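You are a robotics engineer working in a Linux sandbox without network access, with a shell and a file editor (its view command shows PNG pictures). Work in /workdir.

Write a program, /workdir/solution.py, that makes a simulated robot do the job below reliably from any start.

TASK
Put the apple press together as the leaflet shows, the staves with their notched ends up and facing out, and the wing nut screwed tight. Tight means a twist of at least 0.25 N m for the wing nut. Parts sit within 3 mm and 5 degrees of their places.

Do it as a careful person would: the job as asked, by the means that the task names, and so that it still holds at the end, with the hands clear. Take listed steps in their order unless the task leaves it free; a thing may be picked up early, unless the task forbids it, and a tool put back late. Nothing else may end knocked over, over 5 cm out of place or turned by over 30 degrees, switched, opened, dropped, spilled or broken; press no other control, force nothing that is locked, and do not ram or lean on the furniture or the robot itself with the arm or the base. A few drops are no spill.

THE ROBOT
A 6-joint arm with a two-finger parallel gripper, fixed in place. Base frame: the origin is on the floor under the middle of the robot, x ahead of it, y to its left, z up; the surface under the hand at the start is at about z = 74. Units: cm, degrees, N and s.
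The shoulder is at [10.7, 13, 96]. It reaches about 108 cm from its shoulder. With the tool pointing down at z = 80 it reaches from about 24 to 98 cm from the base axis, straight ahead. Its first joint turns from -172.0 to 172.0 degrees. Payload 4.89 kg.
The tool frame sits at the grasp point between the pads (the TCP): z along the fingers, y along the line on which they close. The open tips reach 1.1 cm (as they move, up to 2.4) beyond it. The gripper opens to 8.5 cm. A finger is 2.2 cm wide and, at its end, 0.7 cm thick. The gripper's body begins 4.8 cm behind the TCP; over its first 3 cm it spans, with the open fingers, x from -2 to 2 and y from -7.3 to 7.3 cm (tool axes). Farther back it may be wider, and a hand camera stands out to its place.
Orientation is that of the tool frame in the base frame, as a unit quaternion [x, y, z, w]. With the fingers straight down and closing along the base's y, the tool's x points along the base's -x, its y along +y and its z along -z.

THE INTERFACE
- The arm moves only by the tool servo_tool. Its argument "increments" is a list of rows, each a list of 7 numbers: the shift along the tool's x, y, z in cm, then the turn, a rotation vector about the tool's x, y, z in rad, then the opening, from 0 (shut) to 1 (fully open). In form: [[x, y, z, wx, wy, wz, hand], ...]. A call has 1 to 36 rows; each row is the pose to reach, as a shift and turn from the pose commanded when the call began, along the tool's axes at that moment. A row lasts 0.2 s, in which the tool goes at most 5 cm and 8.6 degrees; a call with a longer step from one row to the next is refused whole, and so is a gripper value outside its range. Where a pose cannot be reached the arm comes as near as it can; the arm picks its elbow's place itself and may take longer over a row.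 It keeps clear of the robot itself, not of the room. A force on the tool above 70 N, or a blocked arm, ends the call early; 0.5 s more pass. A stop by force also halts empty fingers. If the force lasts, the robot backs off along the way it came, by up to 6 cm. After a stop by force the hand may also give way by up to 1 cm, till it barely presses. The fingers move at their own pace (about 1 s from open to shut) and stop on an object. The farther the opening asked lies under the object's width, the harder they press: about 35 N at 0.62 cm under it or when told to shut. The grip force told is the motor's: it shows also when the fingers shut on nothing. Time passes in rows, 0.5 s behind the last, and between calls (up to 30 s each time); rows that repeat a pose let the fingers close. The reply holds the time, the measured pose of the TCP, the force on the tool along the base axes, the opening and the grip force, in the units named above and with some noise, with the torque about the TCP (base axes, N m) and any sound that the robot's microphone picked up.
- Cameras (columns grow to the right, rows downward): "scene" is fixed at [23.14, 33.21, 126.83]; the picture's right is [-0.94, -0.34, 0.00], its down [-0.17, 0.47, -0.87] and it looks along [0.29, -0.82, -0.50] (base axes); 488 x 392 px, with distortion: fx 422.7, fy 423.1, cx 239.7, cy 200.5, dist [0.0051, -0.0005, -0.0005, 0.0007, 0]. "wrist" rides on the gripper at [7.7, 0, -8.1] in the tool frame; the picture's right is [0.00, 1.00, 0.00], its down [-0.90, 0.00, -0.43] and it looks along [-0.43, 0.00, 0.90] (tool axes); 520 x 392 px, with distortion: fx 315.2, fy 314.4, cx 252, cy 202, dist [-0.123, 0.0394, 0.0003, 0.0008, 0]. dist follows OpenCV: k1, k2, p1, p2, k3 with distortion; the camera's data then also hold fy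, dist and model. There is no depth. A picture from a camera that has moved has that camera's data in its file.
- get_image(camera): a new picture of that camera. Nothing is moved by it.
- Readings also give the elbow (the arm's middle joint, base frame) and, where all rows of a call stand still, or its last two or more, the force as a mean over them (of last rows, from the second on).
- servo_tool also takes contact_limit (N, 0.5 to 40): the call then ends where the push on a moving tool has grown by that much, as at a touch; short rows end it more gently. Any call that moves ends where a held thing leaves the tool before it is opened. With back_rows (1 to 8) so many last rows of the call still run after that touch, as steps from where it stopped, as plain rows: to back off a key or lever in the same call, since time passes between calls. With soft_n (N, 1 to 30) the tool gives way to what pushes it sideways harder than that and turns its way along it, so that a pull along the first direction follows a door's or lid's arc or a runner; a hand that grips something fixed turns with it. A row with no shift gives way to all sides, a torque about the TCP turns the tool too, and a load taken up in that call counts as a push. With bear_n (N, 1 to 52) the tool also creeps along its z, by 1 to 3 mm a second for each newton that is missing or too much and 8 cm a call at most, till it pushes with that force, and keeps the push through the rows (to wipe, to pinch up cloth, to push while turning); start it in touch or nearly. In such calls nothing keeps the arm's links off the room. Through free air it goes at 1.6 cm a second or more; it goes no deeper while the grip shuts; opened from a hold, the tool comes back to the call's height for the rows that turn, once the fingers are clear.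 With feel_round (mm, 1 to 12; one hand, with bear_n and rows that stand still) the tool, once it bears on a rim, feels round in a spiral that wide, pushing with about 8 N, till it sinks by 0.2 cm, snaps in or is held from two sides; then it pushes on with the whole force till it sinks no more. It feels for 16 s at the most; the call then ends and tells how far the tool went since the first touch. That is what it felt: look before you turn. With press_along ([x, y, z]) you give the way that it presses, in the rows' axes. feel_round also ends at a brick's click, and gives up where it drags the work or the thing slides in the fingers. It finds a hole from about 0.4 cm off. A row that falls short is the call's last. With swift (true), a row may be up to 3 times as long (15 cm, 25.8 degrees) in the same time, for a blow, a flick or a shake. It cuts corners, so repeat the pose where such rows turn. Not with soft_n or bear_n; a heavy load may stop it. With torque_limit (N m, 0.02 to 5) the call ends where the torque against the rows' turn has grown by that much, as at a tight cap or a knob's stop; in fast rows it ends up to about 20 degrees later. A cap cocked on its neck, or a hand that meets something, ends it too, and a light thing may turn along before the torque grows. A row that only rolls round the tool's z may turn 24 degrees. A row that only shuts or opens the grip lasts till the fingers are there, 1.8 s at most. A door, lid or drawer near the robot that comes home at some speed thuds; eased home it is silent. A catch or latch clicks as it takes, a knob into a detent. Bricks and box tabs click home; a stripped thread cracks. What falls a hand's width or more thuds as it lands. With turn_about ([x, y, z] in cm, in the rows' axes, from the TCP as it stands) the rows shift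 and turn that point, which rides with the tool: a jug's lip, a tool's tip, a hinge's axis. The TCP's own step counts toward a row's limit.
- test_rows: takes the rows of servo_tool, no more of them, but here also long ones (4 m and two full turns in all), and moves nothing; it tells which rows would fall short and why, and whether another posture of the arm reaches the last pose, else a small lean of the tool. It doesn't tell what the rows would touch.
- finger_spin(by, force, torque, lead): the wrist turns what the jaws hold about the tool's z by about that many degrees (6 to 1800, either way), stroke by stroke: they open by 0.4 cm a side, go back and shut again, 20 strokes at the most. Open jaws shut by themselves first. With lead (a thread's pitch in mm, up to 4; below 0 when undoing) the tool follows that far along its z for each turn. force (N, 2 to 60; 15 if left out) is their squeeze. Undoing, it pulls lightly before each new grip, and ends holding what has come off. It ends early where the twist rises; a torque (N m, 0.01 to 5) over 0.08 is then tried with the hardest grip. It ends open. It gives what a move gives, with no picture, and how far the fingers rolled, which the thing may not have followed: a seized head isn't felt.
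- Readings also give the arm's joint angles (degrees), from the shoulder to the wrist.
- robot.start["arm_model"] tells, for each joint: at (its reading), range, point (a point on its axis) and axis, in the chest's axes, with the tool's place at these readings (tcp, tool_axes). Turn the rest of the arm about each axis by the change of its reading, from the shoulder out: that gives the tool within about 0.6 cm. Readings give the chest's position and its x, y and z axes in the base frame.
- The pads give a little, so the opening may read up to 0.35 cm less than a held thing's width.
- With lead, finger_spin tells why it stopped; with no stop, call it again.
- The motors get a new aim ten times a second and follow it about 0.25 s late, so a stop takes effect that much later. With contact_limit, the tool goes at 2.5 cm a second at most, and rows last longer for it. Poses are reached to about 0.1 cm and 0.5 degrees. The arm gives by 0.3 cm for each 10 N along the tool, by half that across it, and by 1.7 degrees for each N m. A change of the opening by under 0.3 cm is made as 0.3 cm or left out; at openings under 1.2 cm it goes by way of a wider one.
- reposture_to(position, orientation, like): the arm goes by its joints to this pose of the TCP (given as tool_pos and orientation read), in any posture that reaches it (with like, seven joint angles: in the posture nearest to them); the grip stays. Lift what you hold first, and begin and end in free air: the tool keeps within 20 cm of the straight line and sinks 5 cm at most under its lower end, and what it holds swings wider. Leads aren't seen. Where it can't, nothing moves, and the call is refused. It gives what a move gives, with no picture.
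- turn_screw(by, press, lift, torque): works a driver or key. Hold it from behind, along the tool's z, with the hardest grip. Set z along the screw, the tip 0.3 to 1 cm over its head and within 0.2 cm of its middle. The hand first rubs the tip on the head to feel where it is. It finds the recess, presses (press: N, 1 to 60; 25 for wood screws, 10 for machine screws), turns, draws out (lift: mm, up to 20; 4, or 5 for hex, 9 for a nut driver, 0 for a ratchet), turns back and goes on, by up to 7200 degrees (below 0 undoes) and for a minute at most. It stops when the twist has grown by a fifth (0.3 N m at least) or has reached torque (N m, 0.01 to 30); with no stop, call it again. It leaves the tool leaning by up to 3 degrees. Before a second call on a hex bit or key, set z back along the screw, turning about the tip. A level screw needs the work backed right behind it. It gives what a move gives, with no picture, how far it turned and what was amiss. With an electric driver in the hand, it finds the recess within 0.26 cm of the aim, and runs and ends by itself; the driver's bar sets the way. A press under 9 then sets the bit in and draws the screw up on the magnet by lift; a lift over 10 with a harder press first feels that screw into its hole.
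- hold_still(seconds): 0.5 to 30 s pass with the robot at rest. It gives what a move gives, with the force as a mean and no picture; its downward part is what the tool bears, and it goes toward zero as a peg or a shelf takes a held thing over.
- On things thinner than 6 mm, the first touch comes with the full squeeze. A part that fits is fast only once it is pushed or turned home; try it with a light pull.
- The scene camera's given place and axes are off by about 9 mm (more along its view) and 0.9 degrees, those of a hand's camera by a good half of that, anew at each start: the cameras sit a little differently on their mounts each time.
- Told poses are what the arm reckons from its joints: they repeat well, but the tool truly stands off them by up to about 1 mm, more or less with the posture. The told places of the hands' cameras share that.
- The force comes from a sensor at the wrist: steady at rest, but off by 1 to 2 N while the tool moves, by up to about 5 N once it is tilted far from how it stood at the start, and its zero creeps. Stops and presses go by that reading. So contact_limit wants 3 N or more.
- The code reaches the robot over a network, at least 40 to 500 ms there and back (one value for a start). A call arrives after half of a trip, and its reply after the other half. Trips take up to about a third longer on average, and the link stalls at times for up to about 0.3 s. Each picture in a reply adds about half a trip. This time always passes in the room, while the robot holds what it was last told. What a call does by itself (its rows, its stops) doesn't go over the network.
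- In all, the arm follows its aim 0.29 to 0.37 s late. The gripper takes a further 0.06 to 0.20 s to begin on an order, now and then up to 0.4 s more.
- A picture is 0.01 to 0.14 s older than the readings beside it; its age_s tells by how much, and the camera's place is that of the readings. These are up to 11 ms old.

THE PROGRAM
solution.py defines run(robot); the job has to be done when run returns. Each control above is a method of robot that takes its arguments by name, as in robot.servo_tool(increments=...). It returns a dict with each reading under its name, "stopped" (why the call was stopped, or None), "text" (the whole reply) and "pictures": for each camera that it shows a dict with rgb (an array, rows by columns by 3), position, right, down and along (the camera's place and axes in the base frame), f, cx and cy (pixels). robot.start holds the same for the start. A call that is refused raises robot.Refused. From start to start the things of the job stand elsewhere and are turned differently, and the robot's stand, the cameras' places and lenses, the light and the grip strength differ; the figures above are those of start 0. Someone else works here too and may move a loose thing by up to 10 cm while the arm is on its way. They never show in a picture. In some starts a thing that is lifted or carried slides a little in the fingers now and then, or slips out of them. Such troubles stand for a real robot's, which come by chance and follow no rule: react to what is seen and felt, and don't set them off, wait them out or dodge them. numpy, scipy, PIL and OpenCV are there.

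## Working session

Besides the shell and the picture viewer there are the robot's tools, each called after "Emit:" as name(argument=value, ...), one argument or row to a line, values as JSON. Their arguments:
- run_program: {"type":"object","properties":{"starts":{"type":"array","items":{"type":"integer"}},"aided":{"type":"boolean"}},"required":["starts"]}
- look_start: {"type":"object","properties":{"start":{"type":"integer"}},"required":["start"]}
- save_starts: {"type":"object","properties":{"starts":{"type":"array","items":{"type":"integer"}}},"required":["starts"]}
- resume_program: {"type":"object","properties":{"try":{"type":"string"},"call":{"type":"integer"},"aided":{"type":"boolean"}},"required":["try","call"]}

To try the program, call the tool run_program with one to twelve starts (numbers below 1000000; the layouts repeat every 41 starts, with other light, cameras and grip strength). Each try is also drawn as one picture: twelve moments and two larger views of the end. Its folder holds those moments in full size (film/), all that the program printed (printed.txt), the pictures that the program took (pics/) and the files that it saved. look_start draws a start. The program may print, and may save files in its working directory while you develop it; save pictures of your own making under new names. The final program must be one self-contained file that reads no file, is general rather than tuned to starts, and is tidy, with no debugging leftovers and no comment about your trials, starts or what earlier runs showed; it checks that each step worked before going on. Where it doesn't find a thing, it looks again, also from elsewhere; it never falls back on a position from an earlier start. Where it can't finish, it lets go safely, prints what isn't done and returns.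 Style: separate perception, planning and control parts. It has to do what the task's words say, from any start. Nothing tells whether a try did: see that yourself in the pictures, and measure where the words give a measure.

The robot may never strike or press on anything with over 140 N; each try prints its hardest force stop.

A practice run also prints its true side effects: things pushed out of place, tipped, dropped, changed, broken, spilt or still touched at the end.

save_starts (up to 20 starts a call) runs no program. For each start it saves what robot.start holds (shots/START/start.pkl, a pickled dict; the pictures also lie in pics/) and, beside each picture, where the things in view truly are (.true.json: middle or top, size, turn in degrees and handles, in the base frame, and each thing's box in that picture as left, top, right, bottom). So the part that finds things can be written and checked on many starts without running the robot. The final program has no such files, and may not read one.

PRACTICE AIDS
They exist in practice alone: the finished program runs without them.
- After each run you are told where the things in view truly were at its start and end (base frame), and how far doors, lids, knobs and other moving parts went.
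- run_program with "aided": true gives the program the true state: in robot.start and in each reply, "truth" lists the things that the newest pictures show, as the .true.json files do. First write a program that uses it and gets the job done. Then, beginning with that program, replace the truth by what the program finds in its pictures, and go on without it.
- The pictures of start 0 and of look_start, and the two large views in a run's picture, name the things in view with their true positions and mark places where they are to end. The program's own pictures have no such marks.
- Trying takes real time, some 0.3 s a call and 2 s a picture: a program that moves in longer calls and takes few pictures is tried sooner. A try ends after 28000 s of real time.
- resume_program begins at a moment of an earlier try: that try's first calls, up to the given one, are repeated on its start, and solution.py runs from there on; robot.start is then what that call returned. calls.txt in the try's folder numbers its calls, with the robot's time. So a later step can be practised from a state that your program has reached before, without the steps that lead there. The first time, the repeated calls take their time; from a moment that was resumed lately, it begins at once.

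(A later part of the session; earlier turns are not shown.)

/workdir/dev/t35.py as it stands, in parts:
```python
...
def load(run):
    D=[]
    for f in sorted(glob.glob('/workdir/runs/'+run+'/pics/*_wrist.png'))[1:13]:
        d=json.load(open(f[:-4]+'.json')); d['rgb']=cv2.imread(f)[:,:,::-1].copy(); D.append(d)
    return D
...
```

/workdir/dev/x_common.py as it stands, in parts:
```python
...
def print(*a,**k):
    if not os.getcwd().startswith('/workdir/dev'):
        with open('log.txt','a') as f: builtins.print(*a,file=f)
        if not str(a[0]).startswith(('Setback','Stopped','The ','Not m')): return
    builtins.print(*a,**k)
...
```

Emit:
run_program(
  starts=[163,300,1234,4321,20000,31415,271828,600001],
  aided=false,
)

```text
start 163: the program ran to its end; ended at 836 s after 445 calls; force stops 0; side effects: none; picture: runs/053_start163/film.png
truly, at the start (base frame, cm): press base middle [58.5, 18.0, 84.0], turned 140.0 degrees; oak stave middle [51.9, 55.8, 79.5], turned 177.0 degrees; oak stave middle [43.6, 31.5, 79.5], turned -120.0 degrees; oak stave middle [59.3, 41.6, 79.5], turned 70.0 degrees; oak stave middle [34.1, 33.7, 79.5], turned 151.0 degrees; oak stave middle [20.5, 42.6, 79.5], turned -166.0 degrees; oak stave middle [75.1, 29.2, 79.5], turned 12.0 degrees; oak stave middle [29.8, 38.7, 79.5], turned 157.0 degrees; oak stave middle [46.0, 9.7, 79.5], turned 116.0 degrees; steel strainer middle [83.0, 16.7, 75.2], turned -31.0 degrees; iron hoop middle [68.8, -9.4, 74.9], turned -93.0 degrees; beech follower middle [95.0, 2.1, 78.6], turned 95.0 degrees; pressing block middle [37.4, 15.0, 75.2], turned 135.0 degrees; brass collar middle [65.2, 33.8, 74.6], turned -118.0 degrees; wing nut middle [34.2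, 25.6, 75.2], turned 158.0 degrees; stave holder middle [45.3, 41.0, 75.3], turned -45.0 degrees
truly, at the end (base frame, cm): press base middle [58.5, 18.1, 84.0], turned 140.0 degrees; oak stave middle [62.4, 13.3, 82.5], turned 50.0 degrees; oak stave middle [57.2, 23.2, 82.5], turned -175.0 degrees; oak stave middle [51.7, 16.6, 82.5], turned -85.0 degrees; oak stave middle [58.3, 11.1, 82.5], turned 5.0 degrees; oak stave middle [61.6, 21.8, 82.5], turned 140.0 degrees; oak stave middle [63.8, 17.7, 82.5], turned 95.0 degrees; oak stave middle [53.8, 12.5, 82.5], turned -39.0 degrees; oak stave middle [53.1, 21.1, 82.5], turned -130.0 degrees; iron hoop middle [57.8, 17.2, 86.5], turned 141.0 degrees; beech follower middle [57.7, 17.1, 84.0], turned 6.0 degrees; pressing block middle [57.8, 17.2, 89.8], turned 140.0 degrees; brass collar middle [57.7, 17.2, 91.6], turned -91.0 degrees; wing nut middle [57.7, 17.2, 93.9], turned 107.0 degrees
Setback: the block is not where it was
The press is put together and its wing nut is tight.

start 300: the program ran to its end; ended at 974 s after 427 calls; force stops 0; side effects: none; picture: runs/053_start300/film.png
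truly, at the start (base frame, cm): press base middle [44.7, -62.6, 84.0], turned -53.0 degrees; oak stave middle [74.0, -26.0, 79.5], turned -108.0 degrees; oak stave middle [50.7, -36.7, 79.5], turned -162.0 degrees; oak stave middle [82.0, -44.0, 79.5], turned -110.0 degrees; oak stave middle [26.4, -58.0, 79.5], turned 20.0 degrees; oak stave middle [61.6, -30.4, 79.5], turned 163.0 degrees; oak stave middle [48.8, -44.3, 79.5], turned -145.0 degrees; oak stave middle [78.1, -52.9, 79.5], turned 50.0 degrees; oak stave middle [53.2, -27.1, 79.5], turned 130.0 degrees; steel strainer middle [36.8, -83.6, 75.2], turned 8.0 degrees; iron hoop middle [14.6, -70.7, 74.9], turned 125.0 degrees; beech follower middle [23.1, -90.9, 78.6], turned 67.0 degrees; pressing block middle [39.3, -44.6, 75.2], turned -138.0 degrees; brass collar middle [38.6, -35.3, 74.6], turned 108.0 degrees; wing nut middle [62.7, -20.7, 75.2], turned 28.0 degrees
truly, at the end (base frame, cm): press base middle [44.7, -62.6, 84.0], turned -53.0 degrees; oak stave middle [42.0, -57.0, 82.5], turned -142.0 degrees; oak stave middle [49.3, -66.7, 82.5], turned 37.0 degrees; oak stave middle [40.8, -65.6, 82.5], turned -52.0 degrees; oak stave middle [51.7, -62.7, 82.5], turned 83.0 degrees; oak stave middle [44.8, -67.9, 82.5], turned -8.0 degrees; oak stave middle [46.4, -55.8, 82.5], turned 172.0 degrees; oak stave middle [50.5, -58.2, 82.5], turned 128.0 degrees; oak stave middle [39.6, -61.1, 82.5], turned -97.0 degrees; iron hoop middle [45.7, -61.8, 86.5], turned -52.0 degrees; beech follower middle [45.6, -61.8, 84.0], turned 110.0 degrees; pressing block middle [45.7, -61.9, 89.8], turned -52.0 degrees; brass collar middle [45.7, -61.9, 91.6], turned 55.0 degrees; wing nut middle [45.6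, -61.9, 93.9], turned 163.0 degrees
The press is put together and its wing nut is tight.

start 1234: the program ran to its end; ended at 791 s after 405 calls; force stops 0; side effects: none; picture: runs/053_start1234/film.png
truly, at the start (base frame, cm): press base middle [40.9, 60.0, 84.0], turned -175.0 degrees; oak stave middle [15.0, 48.5, 79.5], turned 116.0 degrees; oak stave middle [12.7, 74.0, 79.5], turned 3.0 degrees; oak stave middle [21.3, 46.2, 79.5], turned 174.0 degrees; oak stave middle [57.4, 75.9, 79.5], turned 179.0 degrees; oak stave middle [1.8, 48.2, 79.5], turned -137.0 degrees; oak stave middle [26.9, 72.7, 79.5], turned -116.0 degrees; oak stave middle [7.3, 85.7, 79.5], turned 116.0 degrees; oak stave middle [42.6, 43.6, 79.5], turned 82.0 degrees; steel strainer middle [60.7, 57.1, 75.2], turned 2.0 degrees; iron hoop middle [80.2, 51.1, 74.9], turned -157.0 degrees; beech follower middle [75.5, 74.0, 78.6], turned -156.0 degrees; pressing block middle [22.6, 51.7, 75.2], turned -5.0 degrees; brass collar middle [6.3, 76.6, 74.6], turned -22.0 degrees; wing nut middle [7.4, 55.0, 75.2], turned 104.0 degrees; stave holder middle [13.0, 66.0, 75.3], turned 0.0 degrees
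truly, at the end (base frame, cm): press base middle [40.9, 60.0, 84.0], turned -175.0 degrees; oak stave middle [36.3, 62.7, 82.5], turned -130.0 degrees; oak stave middle [34.9, 58.3, 82.5], turned -85.0 degrees; oak stave middle [41.5, 52.8, 82.5], turned 5.0 degrees; oak stave middle [40.4, 64.9, 82.5], turned -174.0 degrees; oak stave middle [37.1, 54.2, 82.5], turned -40.0 degrees; oak stave middle [44.9, 63.5, 82.5], turned 141.0 degrees; oak stave middle [47.0, 59.4, 82.5], turned 95.0 degrees; oak stave middle [45.6, 54.9, 82.5], turned 50.0 degrees; iron hoop middle [41.0, 58.8, 86.5], turned 5.0 degrees; beech follower middle [40.9, 58.8, 84.0], turned -147.0 degrees; pressing block middle [40.9, 58.8, 89.8], turned 5.0 degrees; brass collar middle [41.0, 58.8, 91.6], turned 25.0 degrees; wing nut middle [41.0, 58.9, 93.9], turned -79.0 degrees
The press is put together and its wing nut is tight.

start 4321: the program ran to its end; ended at 783 s after 417 calls; force stops 0; side effects: none; picture: runs/053_start4321/film.png
truly, at the start (base frame, cm): press base middle [46.2, 46.2, 84.0], turned -45.0 degrees; oak stave middle [26.2, 57.2, 79.5], turned -78.0 degrees; oak stave middle [40.7, 73.9, 79.5], turned 117.0 degrees; oak stave middle [20.1, 82.2, 79.5], turned 82.0 degrees; oak stave middle [21.7, 65.1, 79.5], turned 143.0 degrees; oak stave middle [46.0, 63.4, 79.5], turned -162.0 degrees; oak stave middle [34.1, 76.8, 79.5], turned -24.0 degrees; oak stave middle [62.2, 53.2, 79.5], turned -40.0 degrees; oak stave middle [15.6, 57.2, 79.5], turned -140.0 degrees; steel strainer middle [66.9, 42.3, 75.2], turned 47.0 degrees; iron hoop middle [63.7, 18.2, 74.9], turned -22.0 degrees; beech follower middle [78.2, 33.7, 78.6],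 turned -166.0 degrees; pressing block middle [32.3, 51.3, 75.2], turned -134.0 degrees; brass collar middle [22.2, 50.8, 74.6], turned -122.0 degrees; wing nut middle [7.1, 59.4, 75.2], turned -109.0 degrees; stave holder middle [31.1, 69.3, 75.3], turned -45.0 degrees
truly, at the end (base frame, cm): press base middle [46.2, 46.2, 84.0], turned -45.0 degrees; oak stave middle [47.0, 53.1, 82.5], turned 180.0 degrees; oak stave middle [53.1, 47.0, 82.5], turned 90.0 degrees; oak stave middle [51.3, 42.7, 82.5], turned 45.0 degrees; oak stave middle [42.7, 42.7, 82.5], turned -45.0 degrees; oak stave middle [51.3, 51.3, 82.5], turned 135.0 degrees; oak stave middle [47.0, 41.0, 82.5], turned 0.0 degrees; oak stave middle [42.7, 51.3, 82.5], turned -135.0 degrees; oak stave middle [40.9, 47.0, 82.5], turned -90.0 degrees; iron hoop middle [47.1, 47.0, 86.5], turned 135.0 degrees; beech follower middle [47.0, 47.0, 84.0], turned -65.0 degrees; pressing block middle [47.0, 46.9, 89.8], turned -45.0 degrees; brass collar middle [47.0, 46.9, 91.6], turned 74.0 degrees; wing nut middle [47.0, 47.0, 93.9], turned -90.0 degrees
The press is put together and its wing nut is tight.

start 20000: the program ran to its end; ended at 822 s after 420 calls; force stops 0; side effects: none; picture: runs/053_start20000/film.png
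truly, at the start (base frame, cm): press base middle [63.3, 9.8, 84.0], turned -111.0 degrees; oak stave middle [57.6, 29.0, 79.5], turned -85.0 degrees; oak stave middle [67.2, 52.0, 79.5], turned 12.0 degrees; oak stave middle [38.2, 56.2, 79.5], turned -68.0 degrees; oak stave middle [47.4, 39.2, 79.5], turned -103.0 degrees; oak stave middle [69.5, 27.8, 79.5], turned 61.0 degrees; oak stave middle [79.0, 42.9, 79.5], turned -89.0 degrees; oak stave middle [69.1, 38.1, 79.5], turned 43.0 degrees; oak stave middle [63.2, 65.7, 79.5], turned -56.0 degrees; steel strainer middle [99.6, 11.4, 75.2], turned 26.0 degrees; iron hoop middle [90.3, -10.4, 74.9], turned 116.0 degrees; beech follower middle [81.8, 27.8, 78.6], turned 145.0 degrees; pressing block middle [35.9, 31.8, 75.2], turned 165.0 degrees; brass collar middle [27.8, 49.3, 74.6], turned 143.0 degrees; wing nut middle [36.4, 45.4, 75.2], turned 154.0 degrees; stave holder middle [55.9, 44.5, 75.3], turned -45.0 degrees
truly, at the end (base frame, cm): press base middle [63.3, 9.9, 84.0], turned -111.0 degrees; oak stave middle [66.8, 3.9, 82.5], turned 24.0 degrees; oak stave middle [58.8, 7.0, 82.5], turned -67.0 degrees; oak stave middle [70.0, 7.3, 82.5], turned 69.0 degrees; oak stave middle [62.1, 3.8, 82.5], turned -21.0 degrees; oak stave middle [69.9, 11.9, 82.5], turned 114.0 degrees; oak stave middle [61.9, 15.0, 82.5], turned -156.0 degrees; oak stave middle [58.7, 11.6, 82.5], turned -112.0 degrees; oak stave middle [66.5, 15.1, 82.5], turned 159.0 degrees; steel strainer middle [64.3, 9.4, 78.2], turned -141.0 degrees; iron hoop middle [64.4, 9.3, 86.5], turned -111.0 degrees; beech follower middle [64.4, 9.4, 84.0], turned 87.0 degrees; pressing block middle [64.3, 9.4, 89.8], turned -111.0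 degrees; brass collar middle [64.3, 9.4, 91.6], turned -83.0 degrees; wing nut middle [64.3, 9.4, 93.9], turned 91.0 degrees
The press is put together and its wing nut is tight.

start 31415: the program ran to its end; ended at 814 s after 430 calls; force stops 0; side effects: none; picture: runs/053_start31415/film.png
truly, at the start (base frame, cm): press base middle [63.8, 21.6, 84.0], turned -43.0 degrees; oak stave middle [79.5, 43.9, 79.5], turned 120.0 degrees; oak stave middle [80.5, 35.6, 79.5], turned -163.0 degrees; oak stave middle [58.5, 55.4, 79.5], turned 46.0 degrees; oak stave middle [68.6, 39.3, 79.5], turned -64.0 degrees; oak stave middle [46.8, 40.4, 79.5], turned 13.0 degrees; oak stave middle [36.3, 31.6, 79.5], turned 4.0 degrees; oak stave middle [41.3, 23.6, 79.5], turned 171.0 degrees; oak stave middle [51.6, 62.2, 79.5], turned -64.0 degrees; steel strainer middle [85.1, 16.6, 75.2], turned -32.0 degrees; iron hoop middle [78.5, 0.2, 74.9], turned 127.0 degrees; beech follower middle [104.1, 6.8, 78.6], turned -123.0 degrees; pressing block middle [49.2, 33.5, 75.2], turned -146.0 degrees; brass collar middle [33.3, 52.4, 74.6], turned 164.0 degrees; wing nut middle [40.7, 65.4, 75.2], turned 75.0 degrees; stave holder middle [52.3, 48.1, 75.3], turned -45.0 degrees
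truly, at the end (base frame, cm): press base middle [63.8, 21.6, 84.0], turned -43.0 degrees; oak stave middle [64.3, 28.6, 82.5], turned -178.0 degrees; oak stave middle [68.6, 27.0, 82.5], turned 137.0 degrees; oak stave middle [60.4, 18.0, 82.5], turned -43.0 degrees; oak stave middle [60.1, 26.6, 82.5], turned -133.0 degrees; oak stave middle [69.0, 18.4, 82.5], turned 47.0 degrees; oak stave middle [64.8, 16.4, 82.5], turned 3.0 degrees; oak stave middle [58.5, 22.3, 82.5], turned -88.0 degrees; oak stave middle [70.6, 22.8, 82.5], turned 92.0 degrees; steel strainer middle [64.5, 22.6, 78.2], turned 47.0 degrees; iron hoop middle [64.6, 22.6, 86.5], turned -43.0 degrees; beech follower middle [64.5, 22.5, 84.0], turned -109.0 degrees; pressing block middle [64.5, 22.5, 89.8], turned 138.0 degrees; brass collar middle [64.5, 22.5, 91.6], turned 115.0 degrees; wing nut middle [64.6, 22.5, 93.9], turned -118.0 degrees
Setback: the strainer is not where it was
The press is put together and its wing nut is tight.

start 271828: the program ran to its end; ended at 865 s after 454 calls; force stops 0; side effects: none; picture: runs/053_start271828/film.png
truly, at the start (base frame, cm): press base middle [25.1, -73.6, 84.0], turned 134.0 degrees; oak stave middle [28.1, -56.2, 79.5], turned 106.0 degrees; oak stave middle [38.7, -23.2, 79.5], turned 2.0 degrees; oak stave middle [29.3, -41.9, 79.5], turned 97.0 degrees; oak stave middle [31.0, -36.1, 79.5], turned -175.0 degrees; oak stave middle [62.8, -34.8, 79.5], turned 12.0 degrees; oak stave middle [17.3, -59.1, 79.5], turned 119.0 degrees; oak stave middle [28.9, -49.3, 79.5], turned -117.0 degrees; oak stave middle [47.7, -59.6, 79.5], turned -117.0 degrees; steel strainer middle [8.2, -83.4, 75.2],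 turned 172.0 degrees; iron hoop middle [-3.1, -67.3, 74.9], turned 57.0 degrees; beech follower middle [-9.6, -94.7, 78.6], turned 163.0 degrees; pressing block middle [12.3, -52.2, 75.2], turned 36.0 degrees; brass collar middle [38.5, -38.4, 74.6], turned -6.0 degrees; wing nut middle [37.5, -63.2, 75.2], turned 124.0 degrees
truly, at the end (base frame, cm): press base middle [25.1, -73.6, 84.0], turned 134.0 degrees; oak stave middle [24.4, -68.3, 82.5], turned 179.0 degrees; oak stave middle [30.4, -74.5, 82.5], turned 89.0 degrees; oak stave middle [18.2, -74.3, 82.5], turned -91.0 degrees; oak stave middle [19.9, -78.6, 82.5], turned -46.0 degrees; oak stave middle [20.1, -70.0, 82.5], turned -136.0 degrees; oak stave middle [28.5, -78.7, 82.5], turned 44.0 degrees; oak stave middle [28.7, -70.1, 82.5], turned 134.0 degrees; oak stave middle [24.2, -80.4, 82.5], turned -1.0 degrees; iron hoop middle [24.3, -74.3, 86.5], turned 134.0 degrees; beech follower middle [24.3, -74.5, 84.0], turned -135.0 degrees; pressing block middle [24.3, -74.5, 89.8], turned 134.0 degrees; brass collar middle [24.3, -74.3, 91.6], turned 130.0 degrees; wing nut middle [24.3, -74.4, 93.9], turned 141.0 degrees
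The press is put together and its wing nut is tight.

start 600001: the program ran to its end; ended at 1041 s after 450 calls; force stops 0; side effects: none; picture: runs/053_start600001/film.png
truly, at the start (base frame, cm): press base middle [53.4, -42.1, 84.0], turned -82.0 degrees; oak stave middle [44.6, -1.9, 79.5], turned -5.0 degrees; oak stave middle [45.5, -13.6, 79.5], turned -75.0 degrees; oak stave middle [65.0, -21.3, 79.5], turned -98.0 degrees; oak stave middle [57.2, -0.8, 79.5], turned 116.0 degrees; oak stave middle [79.2, -22.1, 79.5], turned -166.0 degrees; oak stave middle [42.5, -23.0, 79.5], turned 177.0 degrees; oak stave middle [41.7, -15.9, 79.5], turned -80.0 degrees; oak stave middle [37.3, -33.4, 79.5], turned 169.0 degrees; steel strainer middle [60.3, -70.3, 75.2], turned 128.0 degrees; iron hoop middle [42.2, -69.5, 74.9], turned -90.0 degrees; beech follower middle [60.1, -90.0, 78.6], turned 99.0 degrees; pressing block middle [36.2, -44.4, 75.2], turned 66.0 degrees; brass collar middle [31.4, -12.9, 74.6], turned -59.0 degrees; wing nut middle [70.5, 0.7, 75.2], turned 6.0 degrees; stave holder middle [56.0, -18.0, 75.3], turned -90.0 degrees
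truly, at the end (base frame, cm): press base middle [53.4, -42.1, 84.0], turned -82.0 degrees; oak stave middle [49.7, -38.3, 82.5], turned -127.0 degrees; oak stave middle [50.9, -46.8, 82.5], turned -37.0 degrees; oak stave middle [60.5, -41.2, 82.5], turned 98.0 degrees; oak stave middle [53.7, -35.9, 82.5], turned -172.0 degrees; oak stave middle [55.3, -48.0, 82.5], turned 8.0 degrees; oak stave middle [48.5, -42.8, 82.5], turned -82.0 degrees; oak stave middle [58.2, -37.1, 82.5], turned 143.0 degrees; oak stave middle [59.4, -45.7, 82.5], turned 53.0 degrees; iron hoop middle [54.5, -41.9, 86.5], turned 97.0 degrees; beech follower middle [54.5, -41.9, 84.0], turned 126.0 degrees; pressing block middle [54.5, -41.9, 89.8], turned 98.0 degrees; brass collar middle [54.5, -42.0, 91.6], turned 72.0 degrees; wing nut middle [54.5, -42.0, 93.9], turned 175.0 degrees
Setback: the stave slipped out of the fingers
The press is put together and its wing nut is tight.
```

```bash
cd /workdir; ls runs/053_start163 runs/053_start163/film; tail -22 runs/053_start163/calls.txt | cut -c1-260; cat runs/053_start163/printed.txt
```

```text
runs/053_start163:
calls.txt
film
film.png
pics
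printed.txt
solution.py

runs/053_start163/film:
00_0s.png
01_25s.png
02_81s.png
03_124s.png
04_156s.png
05_200s.png
06_256s.png
07_319s.png
08_399s.png
09_553s.png
10_685s.png
11_836s.png
424 797.6 s servo_tool
425 800.5 s servo_tool
426 802.2 s servo_tool
427 805.0 s servo_tool
428 806.9 s servo_tool
429 809.7 s servo_tool
430 811.8 s servo_tool
431 814.6 s servo_tool
432 816.4 s servo_tool
433 818.2 s servo_tool
434 819.2 s servo_tool
435 820.4 s servo_tool
436 821.4 s servo_tool
437 823.0 s servo_tool
438 824.9 s servo_tool
439 825.0 s test_rows
440 828.7 s servo_tool
441 828.8 s get_image
442 829.0 s test_rows
443 833.8 s servo_tool
444 835.3 s servo_tool
445 835.4 s get_image
Setback: the block is not where it was
The press is put together and its wing nut is tight.
```

View /workdir/runs/053_start600001/film.png

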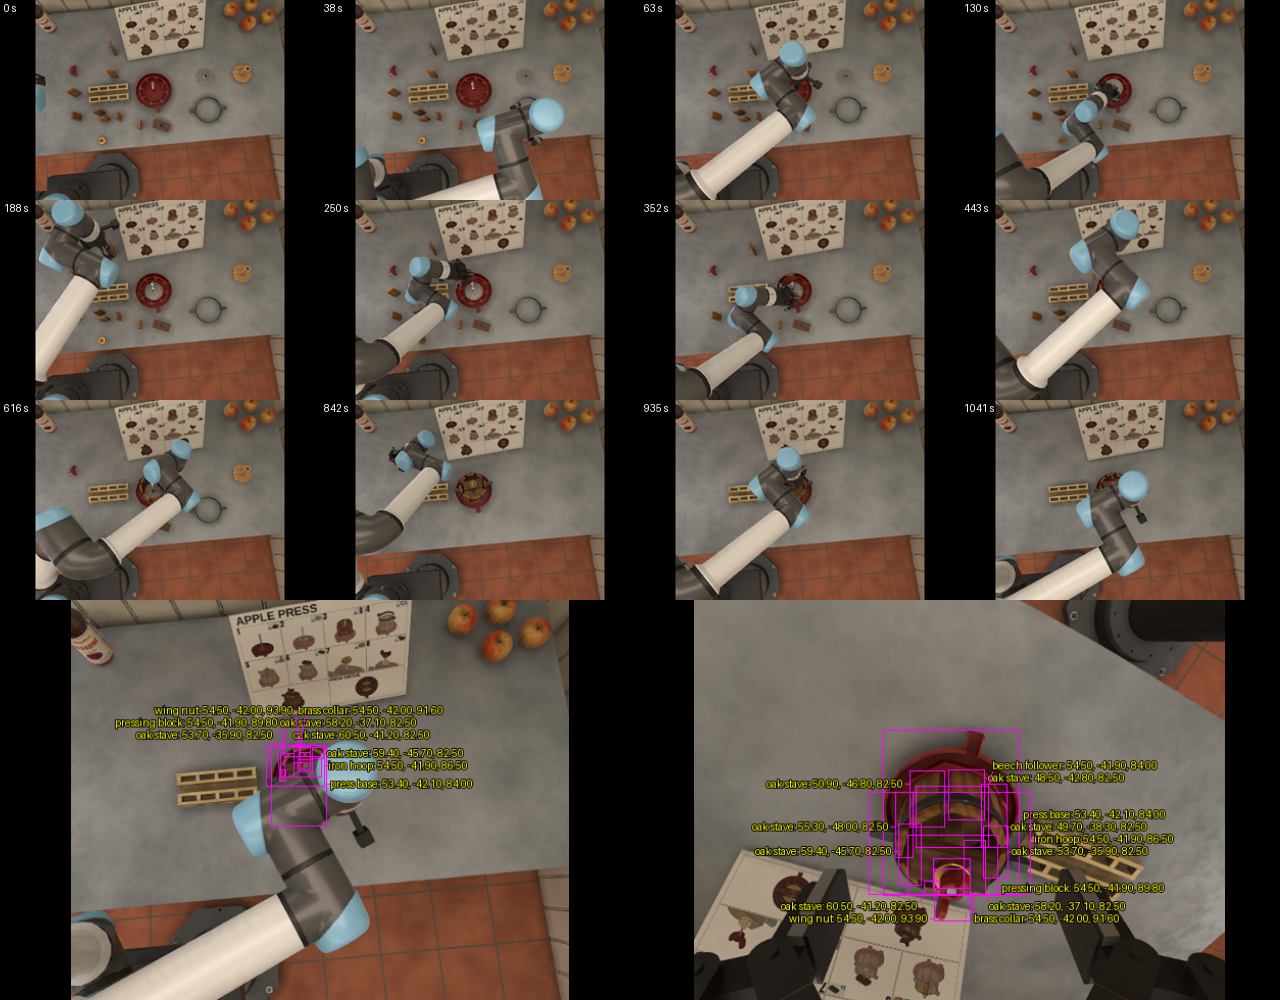

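Emit:
run_program(
  starts=[411,822,1500,2718,9001,44444,150000,808080],
  aided=false,
)

```text
start 411: the program ran to its end; ended at 831 s after 416 calls; force stops 0; side effects: none; picture: runs/054_start411/film.png
truly, at the start (base frame, cm): press base middle [75.1, -35.8, 84.0], turned 179.0 degrees; oak stave middle [87.9, -2.9, 79.5], turned 41.0 degrees; oak stave middle [45.9, 0.0, 79.5], turned -122.0 degrees; oak stave middle [48.2, -16.6, 79.5], turned 165.0 degrees; oak stave middle [56.4, -51.3, 79.5], turned 1.0 degrees; oak stave middle [78.6, -21.2, 79.5], turned 111.0 degrees; oak stave middle [59.9, 3.4, 79.5], turned -46.0 degrees; oak stave middle [57.9, -19.6, 79.5], turned -148.0 degrees; oak stave middle [73.2, 13.5, 79.5], turned 159.0 degrees; steel strainer middle [69.7, -57.5, 75.2], turned -76.0 degrees; iron hoop middle [52.0, -65.0, 74.9], turned 77.0 degrees; beech follower middle [69.4, -71.7, 78.6], turned -174.0 degrees; pressing block middle [58.7, -38.4, 75.2], turned -42.0 degrees; brass collar middle [52.0, -8.8, 74.6], turned 107.0 degrees; wing nut middle [60.8, -8.2, 75.2], turned 78.0 degrees
truly, at the end (base frame, cm): press base middle [75.1, -35.8, 84.0], turned 179.0 degrees; oak stave middle [74.9, -43.0, 82.5], turned -2.0 degrees; oak stave middle [70.6, -41.2, 82.5], turned -46.0 degrees; oak stave middle [79.2, -41.4, 82.5], turned 44.0 degrees; oak stave middle [75.2, -30.9, 82.5], turned 179.0 degrees; oak stave middle [81.1, -37.1, 82.5], turned 89.0 degrees; oak stave middle [69.0, -36.9, 82.5], turned -91.0 degrees; oak stave middle [70.9, -32.6, 82.5], turned -136.0 degrees; oak stave middle [79.4, -32.8, 82.5], turned 134.0 degrees; steel strainer middle [75.1, -36.9, 78.2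], turned 133.0 degrees; iron hoop middle [75.1, -36.9, 86.5], turned 178.0 degrees; beech follower middle [75.1, -37.0, 84.0], turned -46.0 degrees; pressing block middle [75.1, -36.9, 89.8], turned 179.0 degrees; brass collar middle [75.1, -36.9, 91.6], turned -69.0 degrees; wing nut middle [75.0, -37.0, 93.9], turned -165.0 degrees; leaflet middle [98.4, -40.8, 87.3], turned -90.0 degrees
The press is put together and its wing nut is tight.

start 822: the program ran to its end; ended at 987 s after 438 calls; force stops 0; side effects: none; picture: runs/054_start822/film.png
truly, at the start (base frame, cm): press base middle [81.6, -3.3, 84.0], turned -45.0 degrees; oak stave middle [83.2, 30.9, 79.5], turned 170.0 degrees; oak stave middle [71.7, 28.4, 79.5], turned -56.0 degrees; oak stave middle [64.9, 2.2, 79.5], turned -59.0 degrees; oak stave middle [88.8, 13.1, 79.5], turned 88.0 degrees; oak stave middle [44.3, 29.3, 79.5], turned 28.0 degrees; oak stave middle [52.5, -2.5, 79.5], turned -149.0 degrees; oak stave middle [44.6, 9.2, 79.5], turned 178.0 degrees; oak stave middle [49.6, 30.8, 79.5], turned 124.0 degrees; steel strainer middle [71.6, -18.6, 75.2], turned -152.0 degrees; iron hoop middle [94.0, -25.8, 74.9], turned 91.0 degrees; beech follower middle [105.2, -10.2, 78.6], turned -131.0 degrees; pressing block middle [58.7, 10.5, 75.2], turned -105.0 degrees; brass collar middle [65.4, 41.4, 74.6], turned -15.0 degrees; wing nut middle [60.8, -5.3, 75.2], turned 82.0 degrees; stave holder middle [66.5, 19.8, 75.3], turned -45.0 degrees
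truly, at the end (base frame, cm): press base middle [81.6, -3.3, 84.0], turned -45.0 degrees; oak stave middle [78.1, 1.9, 82.5], turned -135.0 degrees; oak stave middle [88.4, -2.4, 82.5], turned 90.0 degrees; oak stave middle [78.1, -6.7, 82.5], turned -45.0 degrees; oak stave middle [82.4, -8.5, 82.5], turned 0.0 degrees; oak stave middle [76.3, -2.4, 82.5], turned -90.0 degrees; oak stave middle [86.7, -6.7, 82.5], turned 45.0 degrees; oak stave middle [82.4, 3.6, 82.5], turned -180.0 degrees; oak stave middle [86.7, 1.9, 82.5], turned 135.0 degrees; iron hoop middle [82.4, -2.5, 86.5], turned 135.0 degrees; beech follower middle [82.3, -2.4, 84.0], turned -146.0 degrees; pressing block middle [82.3, -2.4, 89.8], turned 135.0 degrees; brass collar middle [82.4, -2.4, 91.6], turned -171.0 degrees; wing nut middle [82.4, -2.4, 93.9], turned -140.0 degrees
Setback: the wing nut is not where it was
The press is put together and its wing nut is tight.

start 1500: the program ran to its end; ended at 1034 s after 603 calls; force stops 0; side effects: none; picture: runs/054_start1500/film.png
truly, at the start (base frame, cm): press base middle [46.5, 46.2, 84.0], turned -2.0 degrees; oak stave middle [6.8, 65.8, 79.5], turned -121.0 degrees; oak stave middle [14.9, 27.3, 79.5], turned 147.0 degrees; oak stave middle [36.3, 61.8, 79.5], turned -16.0 degrees; oak stave middle [29.0, 61.3, 79.5], turned -19.0 degrees; oak stave middle [28.4, 31.4, 79.5], turned -99.0 degrees; oak stave middle [17.9, 40.6, 79.5], turned 179.0 degrees; oak stave middle [13.0, 62.0, 79.5], turned -151.0 degrees; oak stave middle [16.1, 35.2, 79.5], turned -80.0 degrees; steel strainer middle [67.0, 59.3, 75.2], turned -99.0 degrees; iron hoop middle [75.6, 34.4, 74.9], turned -168.0 degrees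; beech follower middle [87.8, 57.0, 78.6], turned -10.0 degrees; pressing block middle [39.4, 28.1, 75.2], turned -50.0 degrees; brass collar middle [27.5, 38.2, 74.6], turned -111.0 degrees; wing nut middle [3.8, 29.1, 75.2], turned -59.0 degrees
truly, at the end (base frame, cm): press base middle [46.5, 46.2, 84.0], turned -2.0 degrees; oak stave middle [51.0, 51.4, 82.5], turned 133.0 degrees; oak stave middle [52.6, 47.1, 82.5], turned 88.0 degrees; oak stave middle [42.4, 51.7, 82.5], turned -137.0 degrees; oak stave middle [46.7, 53.4, 82.5], turned 178.0 degrees; oak stave middle [42.1, 43.2, 82.5], turned -47.0 degrees; oak stave middle [40.5, 47.5, 82.5], turned -92.0 degrees; oak stave middle [50.7, 42.8, 82.5], turned 43.0 degrees; oak stave middle [46.3, 41.2, 82.5], turned -2.0 degrees; iron hoop middle [46.6, 47.3, 86.5], turned -2.0 degrees; beech follower middle [46.5, 47.3, 84.0], turned 26.0 degrees; pressing block middle [46.6, 47.3, 89.8], turned -2.0 degrees; brass collar middle [46.5, 47.4, 91.6], turned 128.0 degrees; wing nut middle [46.5, 47.3, 93.9], turned 81.0 degrees
Setback: found no way to carry the stave
The press is put together and its wing nut is tight.

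start 2718: the program ran to its end; ended at 808 s after 406 calls; force stops 0; side effects: none; picture: runs/054_start2718/film.png
truly, at the start (base frame, cm): press base middle [79.6, -18.5, 84.0], turned -19.0 degrees; oak stave middle [74.5, 17.9, 79.5], turned 132.0 degrees; oak stave middle [68.9, 0.6, 79.5], turned -45.0 degrees; oak stave middle [57.1, -12.9, 79.5], turned 0.0 degrees; oak stave middle [93.5, 11.0, 79.5], turned 18.0 degrees; oak stave middle [58.3, 18.3, 79.5], turned 118.0 degrees; oak stave middle [83.0, 20.9, 79.5], turned 15.0 degrees; oak stave middle [73.4, 5.8, 79.5], turned -146.0 degrees; oak stave middle [56.6, 8.6, 79.5], turned -9.0 degrees; steel strainer middle [59.8, -24.9, 75.2], turned -86.0 degrees; iron hoop middle [68.1, -55.6, 74.9], turned -33.0 degrees; beech follower middle [100.8, -50.9, 78.6], turned -148.0 degrees; pressing block middle [59.0, -5.9, 75.2], turned 9.0 degrees; brass collar middle [66.9, 8.3, 74.6], turned 5.0 degrees; wing nut middle [71.5, 28.8, 75.2], turned -52.0 degrees; stave holder middle [81.0, 7.0, 75.3], turned -90.0 degrees
truly, at the end (base frame, cm): press base middle [79.6, -18.5, 84.0], turned -19.0 degrees; oak stave middle [85.5, -14.8, 82.5], turned 116.0 degrees; oak stave middle [82.0, -11.7, 82.5], turned 161.0 degrees; oak stave middle [85.8, -19.4, 82.5], turned 71.0 degrees; oak stave middle [74.5, -20.1, 82.5], turned -64.0 degrees; oak stave middle [77.4, -12.0, 82.5], turned -154.0 degrees; oak stave middle [82.6, -22.9, 82.5], turned 26.0 degrees; oak stave middle [74.3, -15.4, 82.5], turned -109.0 degrees; oak stave middle [78.0, -23.2, 82.5], turned -19.0 degrees; iron hoop middle [80.0, -17.4, 86.5], turned -19.0 degrees; beech follower middle [80.0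, -17.4, 84.0], turned 169.0 degrees; pressing block middle [80.0, -17.4, 89.8], turned -19.0 degrees; brass collar middle [80.0, -17.5, 91.6], turned -130.0 degrees; wing nut middle [80.0, -17.5, 93.9], turned -154.0 degrees
The press is put together and its wing nut is tight.

start 9001: the program ran to its end; ended at 918 s after 519 calls; force stops 0; side effects: none; picture: runs/054_start9001/film.png
truly, at the start (base frame, cm): press base middle [62.2, 39.0, 84.0], turned -43.0 degrees; oak stave middle [26.4, 50.6, 79.5], turned 110.0 degrees; oak stave middle [72.8, 52.1, 79.5], turned -170.0 degrees; oak stave middle [56.8, 71.0, 79.5], turned 106.0 degrees; oak stave middle [60.8, 64.2, 79.5], turned -139.0 degrees; oak stave middle [25.9, 61.0, 79.5], turned 84.0 degrees; oak stave middle [67.3, 60.1, 79.5], turned 152.0 degrees; oak stave middle [52.2, 74.9, 79.5], turned -149.0 degrees; oak stave middle [28.1, 55.7, 79.5], turned 131.0 degrees; steel strainer middle [86.2, 34.7, 75.2], turned 26.0 degrees; iron hoop middle [83.1, 5.4, 74.9], turned -34.0 degrees; beech follower middle [67.8, 19.1, 78.6], turned -46.0 degrees; pressing block middle [37.0, 54.1, 75.2], turned 69.0 degrees; brass collar middle [38.8, 79.0, 74.6], turned 52.0 degrees; wing nut middle [44.8, 46.5, 75.2], turned 172.0 degrees
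truly, at the end (base frame, cm): press base middle [62.2, 39.1, 84.0], turned -43.0 degrees; oak stave middle [67.4, 35.8, 82.5], turned 47.0 degrees; oak stave middle [58.8, 35.4, 82.5], turned -42.0 degrees; oak stave middle [67.1, 44.4, 82.5], turned 137.0 degrees; oak stave middle [56.9, 39.6, 82.5], turned -87.0 degrees; oak stave middle [63.2, 33.8, 82.5], turned 2.0 degrees; oak stave middle [62.7, 46.0, 82.5], turned -178.0 degrees; oak stave middle [58.4, 44.0, 82.5], turned -133.0 degrees; oak stave middle [69.0, 40.1, 82.5], turned 92.0 degrees; iron hoop middle [63.0, 40.0, 86.5], turned -43.0 degrees; beech follower middle [63.0, 39.9, 84.0], turned 142.0 degrees; pressing block middle [62.9, 39.9, 89.8], turned -43.0 degrees; brass collar middle [63.0, 39.9, 91.6], turned 4.0 degrees; wing nut middle [62.9, 39.9, 93.9], turned -106.0 degrees
Setback: the strainer slipped out of the fingers
Setback: the stave slipped out of the fingers
Setback: the stave slipped out of the fingers
Setback: the follower slipped out of the fingers
The press is put together and its wing nut is tight.

start 44444: the program ran to its end; ended at 830 s after 455 calls; force stops 0; side effects: none; picture: runs/054_start44444/film.png
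truly, at the start (base frame, cm): press base middle [42.8, -50.6, 84.0], turned -87.0 degrees; oak stave middle [63.9, -5.3, 79.5], turned 178.0 degrees; oak stave middle [30.9, -35.3, 79.5], turned 139.0 degrees; oak stave middle [71.0, -21.6, 79.5], turned -147.0 degrees; oak stave middle [53.4, -63.9, 79.5], turned 16.0 degrees; oak stave middle [42.0, -34.1, 79.5], turned -80.0 degrees; oak stave middle [65.1, -33.9, 79.5], turned 36.0 degrees; oak stave middle [35.2, -11.9, 79.5], turned 49.0 degrees; oak stave middle [45.7, -18.5, 79.5], turned 165.0 degrees; steel strainer middle [63.6, -44.2, 75.2], turned 86.0 degrees; iron hoop middle [36.7, -83.2, 74.9], turned -157.0 degrees; beech follower middle [65.9, -75.0, 78.6], turned -47.0 degrees; pressing block middle [35.8, -22.8, 75.2], turned -95.0 degrees; brass collar middle [45.4, -25.5, 74.6], turned -110.0 degrees; wing nut middle [48.1, -6.2, 75.2], turned -160.0 degrees; stave holder middle [56.0, -23.0, 75.3], turned -90.0 degrees
truly, at the end (base frame, cm): press base middle [42.8, -50.6, 84.0], turned -88.0 degrees; oak stave middle [39.8, -55.0, 82.5], turned -42.0 degrees; oak stave middle [50.0, -50.2, 82.5], turned 93.0 degrees; oak stave middle [48.0, -46.0, 82.5], turned 138.0 degrees; oak stave middle [39.4, -46.4, 82.5], turned -133.0 degrees; oak stave middle [37.8, -50.8, 82.5], turned -88.0 degrees; oak stave middle [48.4, -54.6, 82.5], turned 48.0 degrees; oak stave middle [43.6, -44.4, 82.5], turned -177.0 degrees; oak stave middle [44.2, -56.6, 82.5], turned 2.0 degrees; iron hoop middle [43.9, -50.6, 86.5], turned 92.0 degrees; beech follower middle [43.8, -50.5, 84.0], turned -49.0 degrees; pressing block middle [43.9, -50.5, 89.8], turned -87.0 degrees; brass collar middle [43.9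, -50.6, 91.6], turned 0.0 degrees; wing nut middle [43.9, -50.5, 93.9], turned 166.0 degrees
Setback: the strainer is not where it was
Setback: the stave slipped out of the fingers
The press is put together and its wing nut is tight.

start 150000: the program ran to its end; ended at 926 s after 482 calls; force stops 0; side effects: none; picture: runs/054_start150000/film.png
truly, at the start (base frame, cm): press base middle [62.2, 39.0, 84.0], turned -43.0 degrees; oak stave middle [26.4, 50.5, 79.5], turned 110.0 degrees; oak stave middle [72.8, 52.1, 79.5], turned -170.0 degrees; oak stave middle [56.8, 71.0, 79.5], turned 106.0 degrees; oak stave middle [60.9, 64.2, 79.5], turned -139.0 degrees; oak stave middle [25.9, 61.0, 79.5], turned 84.0 degrees; oak stave middle [67.3, 60.1, 79.5], turned 152.0 degrees; oak stave middle [52.2, 74.8, 79.5], turned -149.0 degrees; oak stave middle [28.1, 55.7, 79.5], turned 131.0 degrees; steel strainer middle [86.2, 34.7, 75.2], turned 26.0 degrees; iron hoop middle [83.1, 5.4, 74.9], turned -34.0 degrees; beech follower middle [67.8, 19.1, 78.6], turned -46.0 degrees; pressing block middle [37.0, 54.1, 75.2], turned 69.0 degrees; brass collar middle [38.8, 79.0, 74.6], turned 52.0 degrees; wing nut middle [44.8, 46.4, 75.2], turned 172.0 degrees
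truly, at the end (base frame, cm): press base middle [62.2, 39.0, 84.0], turned -43.0 degrees; oak stave middle [67.4, 35.7, 82.5], turned 47.0 degrees; oak stave middle [56.9, 39.6, 82.5], turned -88.0 degrees; oak stave middle [67.1, 44.3, 82.5], turned 137.0 degrees; oak stave middle [58.5, 44.0, 82.5], turned -133.0 degrees; oak stave middle [63.2, 33.8, 82.5], turned 2.0 degrees; oak stave middle [69.0, 40.1, 82.5], turned 92.0 degrees; oak stave middle [58.8, 35.4, 82.5], turned -43.0 degrees; oak stave middle [62.7, 45.9, 82.5], turned -177.0 degrees; steel strainer middle [63.0, 40.0, 78.2], turned -103.0 degrees; iron hoop middle [62.9, 39.9, 86.5], turned -43.0 degrees; beech follower middle [63.0, 39.9, 84.0], turned 82.0 degrees; pressing block middle [63.0, 39.9, 89.8], turned 137.0 degrees; brass collar middle [63.0, 39.9, 91.6], turned -111.0 degrees; wing nut middle [63.0, 39.9, 93.9], turned 149.0 degrees
Setback: the strainer is not where it was
Setback: the strainer slipped out of the fingers
The press is put together and its wing nut is tight.

start 808080: the program ran to its end; ended at 992 s after 440 calls; force stops 0; side effects: none; picture: runs/054_start808080/film.png
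truly, at the start (base frame, cm): press base middle [62.2, -41.2, 84.0], turned -83.0 degrees; oak stave middle [59.6, -2.7, 79.5], turned 18.0 degrees; oak stave middle [81.0, -31.6, 79.5], turned -101.0 degrees; oak stave middle [61.4, -27.0, 79.5], turned 71.0 degrees; oak stave middle [82.4, -19.3, 79.5], turned -47.0 degrees; oak stave middle [59.9, -13.3, 79.5], turned 27.0 degrees; oak stave middle [48.0, 1.4, 79.5], turned 77.0 degrees; oak stave middle [80.8, -49.7, 79.5], turned -47.0 degrees; oak stave middle [55.7, -26.6, 79.5], turned 12.0 degrees; steel strainer middle [71.5, -59.0, 75.2], turned -90.0 degrees; iron hoop middle [53.3, -69.2, 74.9], turned 149.0 degrees; beech follower middle [75.5, -72.8, 78.6], turned 138.0 degrees; pressing block middle [51.3, -20.3, 75.2], turned -4.0 degrees; brass collar middle [60.8, 2.9, 74.6], turned -132.0 degrees; wing nut middle [79.5, 2.6, 75.2], turned -47.0 degrees
truly, at the end (base frame, cm): press base middle [62.2, -41.2, 84.0], turned -83.0 degrees; oak stave middle [68.1, -44.8, 82.5], turned 52.0 degrees; oak stave middle [59.5, -45.8, 82.5], turned -39.0 degrees; oak stave middle [62.6, -35.0, 82.5], turned -173.0 degrees; oak stave middle [64.0, -47.1, 82.5], turned 6.0 degrees; oak stave middle [67.1, -36.3, 82.5], turned 142.0 degrees; oak stave middle [58.6, -37.3, 82.5], turned -128.0 degrees; oak stave middle [57.3, -41.7, 82.5], turned -83.0 degrees; oak stave middle [69.4, -40.3, 82.5], turned 97.0 degrees; iron hoop middle [63.3, -41.1, 86.5], turned 97.0 degrees; beech follower middle [63.4, -41.1, 84.0], turned -105.0 degrees; pressing block middle [63.4, -41.0, 89.8], turned 97.0 degrees; brass collar middle [63.4, -41.0, 91.6], turned 28.0 degrees; wing nut middle [63.3, -41.0, 93.9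], turned -180.0 degrees
Setback: the strainer is not where it was
The press is put together and its wing nut is tight.
```

```bash
cd /workdir; cmp solution.py dev/final_1.py && echo "solution.py = final_1"; cmp solution.py runs/054_start1500/solution.py && echo "same as tried"; ls runs | tail -9; head -30 dev/judge.py; ls runs/054_start1500/pics | wc -l; ls runs/054_start1500/pics | tail -4; cat runs/054_start1500/printed.txt; awk '{print $4}' runs/054_start1500/calls.txt | uniq -c | sort -rn | head -5
```

```text
solution.py = final_1
same as tried
053_start600001
054_start1500
054_start150000
054_start2718
054_start411
054_start44444
054_start808080
054_start822
054_start9001
"""judge.py NNN: true end state from the run folder, if told"""
import sys,glob,os
for d in sorted(glob.glob('/workdir/runs/%s_start*'%sys.argv[1])): print(d,[f for f in os.listdir(d) if not f.endswith(('.pkl','.jpg'))])
194
651_wrist.json
651_wrist.png
656_wrist.json
656_wrist.png
Setback: found no way to carry the stave
The press is put together and its wing nut is tight.
    106 test_rows
     56 servo_tool
     11 servo_tool
     10 test_rows
     10 servo_tool
```

View /workdir/runs/054_start1500/film.png

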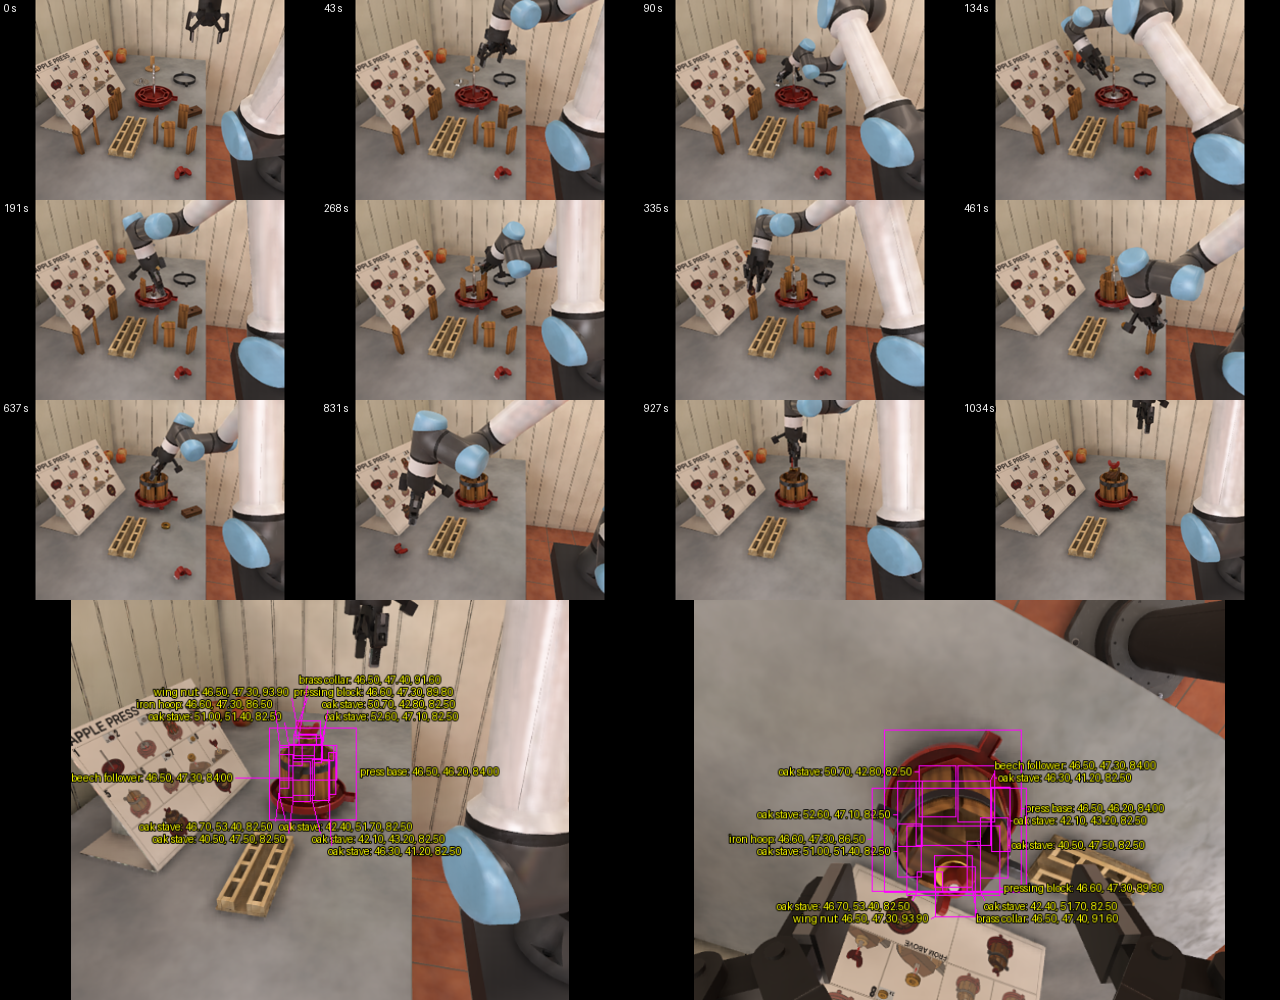

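```bash
cd /workdir; awk '{k=$4; if(k!=p){ if(p!="") print s,n,p; s=$1" "$2; n=0; p=k} n++} END{print s,n,p}' runs/054_start1500/calls.txt | awk '$2>400 && $2<560' | tr '\n' ';'; echo; python3 - <<'EOF'
import json,glob,numpy as np
for f in sorted(glob.glob('/workdir/runs/054_start1500/pics/*_wrist.json')):
    d=json.load(open(f)); n=int(f.split('/')[-1][:3])
    if 225<n<460: print(n,np.round(d['position'],1),np.round(d['along'],2),np.round(d['right'],2))
EOF
grep -h "NOTE" runs/052*/log.txt runs/047*/log.txt | cut -c1-330 | head
```

```text
201 400.1 1 test_rows;202 405.4 2 servo_tool;204 408.9 1 get_image;205 412.2 1 servo_tool;206 412.4 1 get_image;207 415.4 3 servo_tool;210 419.0 1 test_rows;211 423.9 3 servo_tool;214 432.4 1 get_image;215 434.7 1 servo_tool;216 434.9 1 get_image;217 436.4 8 servo_tool;225 447.6 1 get_image;226 449.4 1 test_rows;227 453.2 1 servo_tool;228 453.4 1 get_image;229 456.5 1 servo_tool;230 456.8 1 get_image;231 459.7 3 servo_tool;234 463.2 10 test_rows;244 468.9 3 servo_tool;247 472.8 106 test_rows;353 502.0 1 servo_tool;354 502.2 1 get_image;355 502.6 1 test_rows;356 507.5 2 servo_tool;358 512.1 1 get_image;359 517.6 1 test_rows;360 520.9 1 servo_tool;361 521.1 1 get_image;362 524.4 1 servo_tool;363 524.6 1 get_image;364 527.6 3 servo_tool;367 531.2 1 test_rows;368 536.1 2 servo_tool;370 538.9 1 get_image;371 541.2 1 servo_tool;372 541.5 1 get_image;373 542.9 6 servo_tool;379 552.1 1 get_image;380 553.8 1 test_rows;381 558.1 1 servo_tool;382 558.3 1 get_image;
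226 [ 35.5  41.8 105.2] [ 0.76 -0.03 -0.65] [0.04 1.   0.  ]
228 [35.6 41.9 95.9] [ 0.76 -0.03 -0.65] [0.04 1.   0.  ]
235 [ 31.8  42.  101. ] [ 0.76 -0.03 -0.65] [0.04 1.   0.  ]
239 [32.5 40.2 98. ] [-0.76  0.02 -0.65] [-0.02 -1.    0.  ]
241 [30.4 40.4 93.4] [-0.76  0.01 -0.65] [-0. -1. -0.]
250 [ 41.   58.4 105.3] [-0.03 -0.76 -0.65] [ 1.   -0.03 -0.  ]
252 [41.  58.4 95.9] [-0.03 -0.76 -0.65] [ 1.   -0.03 -0.  ]
262 [ 41.2  61.9 101. ] [-0.03 -0.76 -0.65] [ 1.   -0.03 -0.  ]
265 [ 2.9 35.4 98. ] [ 0.64 -0.42 -0.65] [ 0.55  0.83 -0.  ]
267 [ 4.7 34.3 93.5] [ 0.63 -0.43 -0.65] [0.57 0.82 0.  ]
393 [ 19.6  46.2 114.2] [-0.11 -0.45 -0.89] [ 0.97 -0.23 -0.  ]
398 [ 30.8   2.1 106.7] [-0.37  0.6  -0.71] [-0.85 -0.53  0.  ]
401 [26.7 19.  97.9] [-0.62  0.44 -0.65] [-0.58 -0.82  0.  ]
403 [25.2 20.3 93.4] [-0.63  0.43 -0.65] [-0.56 -0.83  0.  ]
410 [ 52.   36.4 105.2] [ 0.03  0.76 -0.65] [-1.    0.03 -0.  ]
413 [52.1 36.5 95.8] [ 0.03  0.76 -0.65] [-1.    0.03 -0.  ]
420 [ 52.1  32.7 100.9] [ 0.02  0.76 -0.64] [-1.    0.03 -0.  ]
423 [56.5 30.3 91.9] [ 0.59  0.13 -0.8 ] [-0.22  0.98 -0.  ]
425 [57.5 30.5 87. ] [ 0.59  0.13 -0.8 ] [-0.21  0.98 -0.  ]
434 [64.4 46.8 98.7] [-0.6   0.02 -0.8 ] [-0.04 -1.   -0.  ]
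442 [ 66.2  46.6 103.6] [-0.6   0.02 -0.8 ] [-0.04 -1.   -0.  ]
447 [75.7 47.5 95. ] [ 0.63  0.5  -0.59] [-0.62  0.79 -0.  ]
449 [77.7 49.  90.6] [ 0.63  0.5  -0.59] [-0.62  0.79 -0.  ]
455 [ 43.2  36.8 108.5] [ 0.23  0.77 -0.6 ] [-0.96  0.29  0.  ]
```

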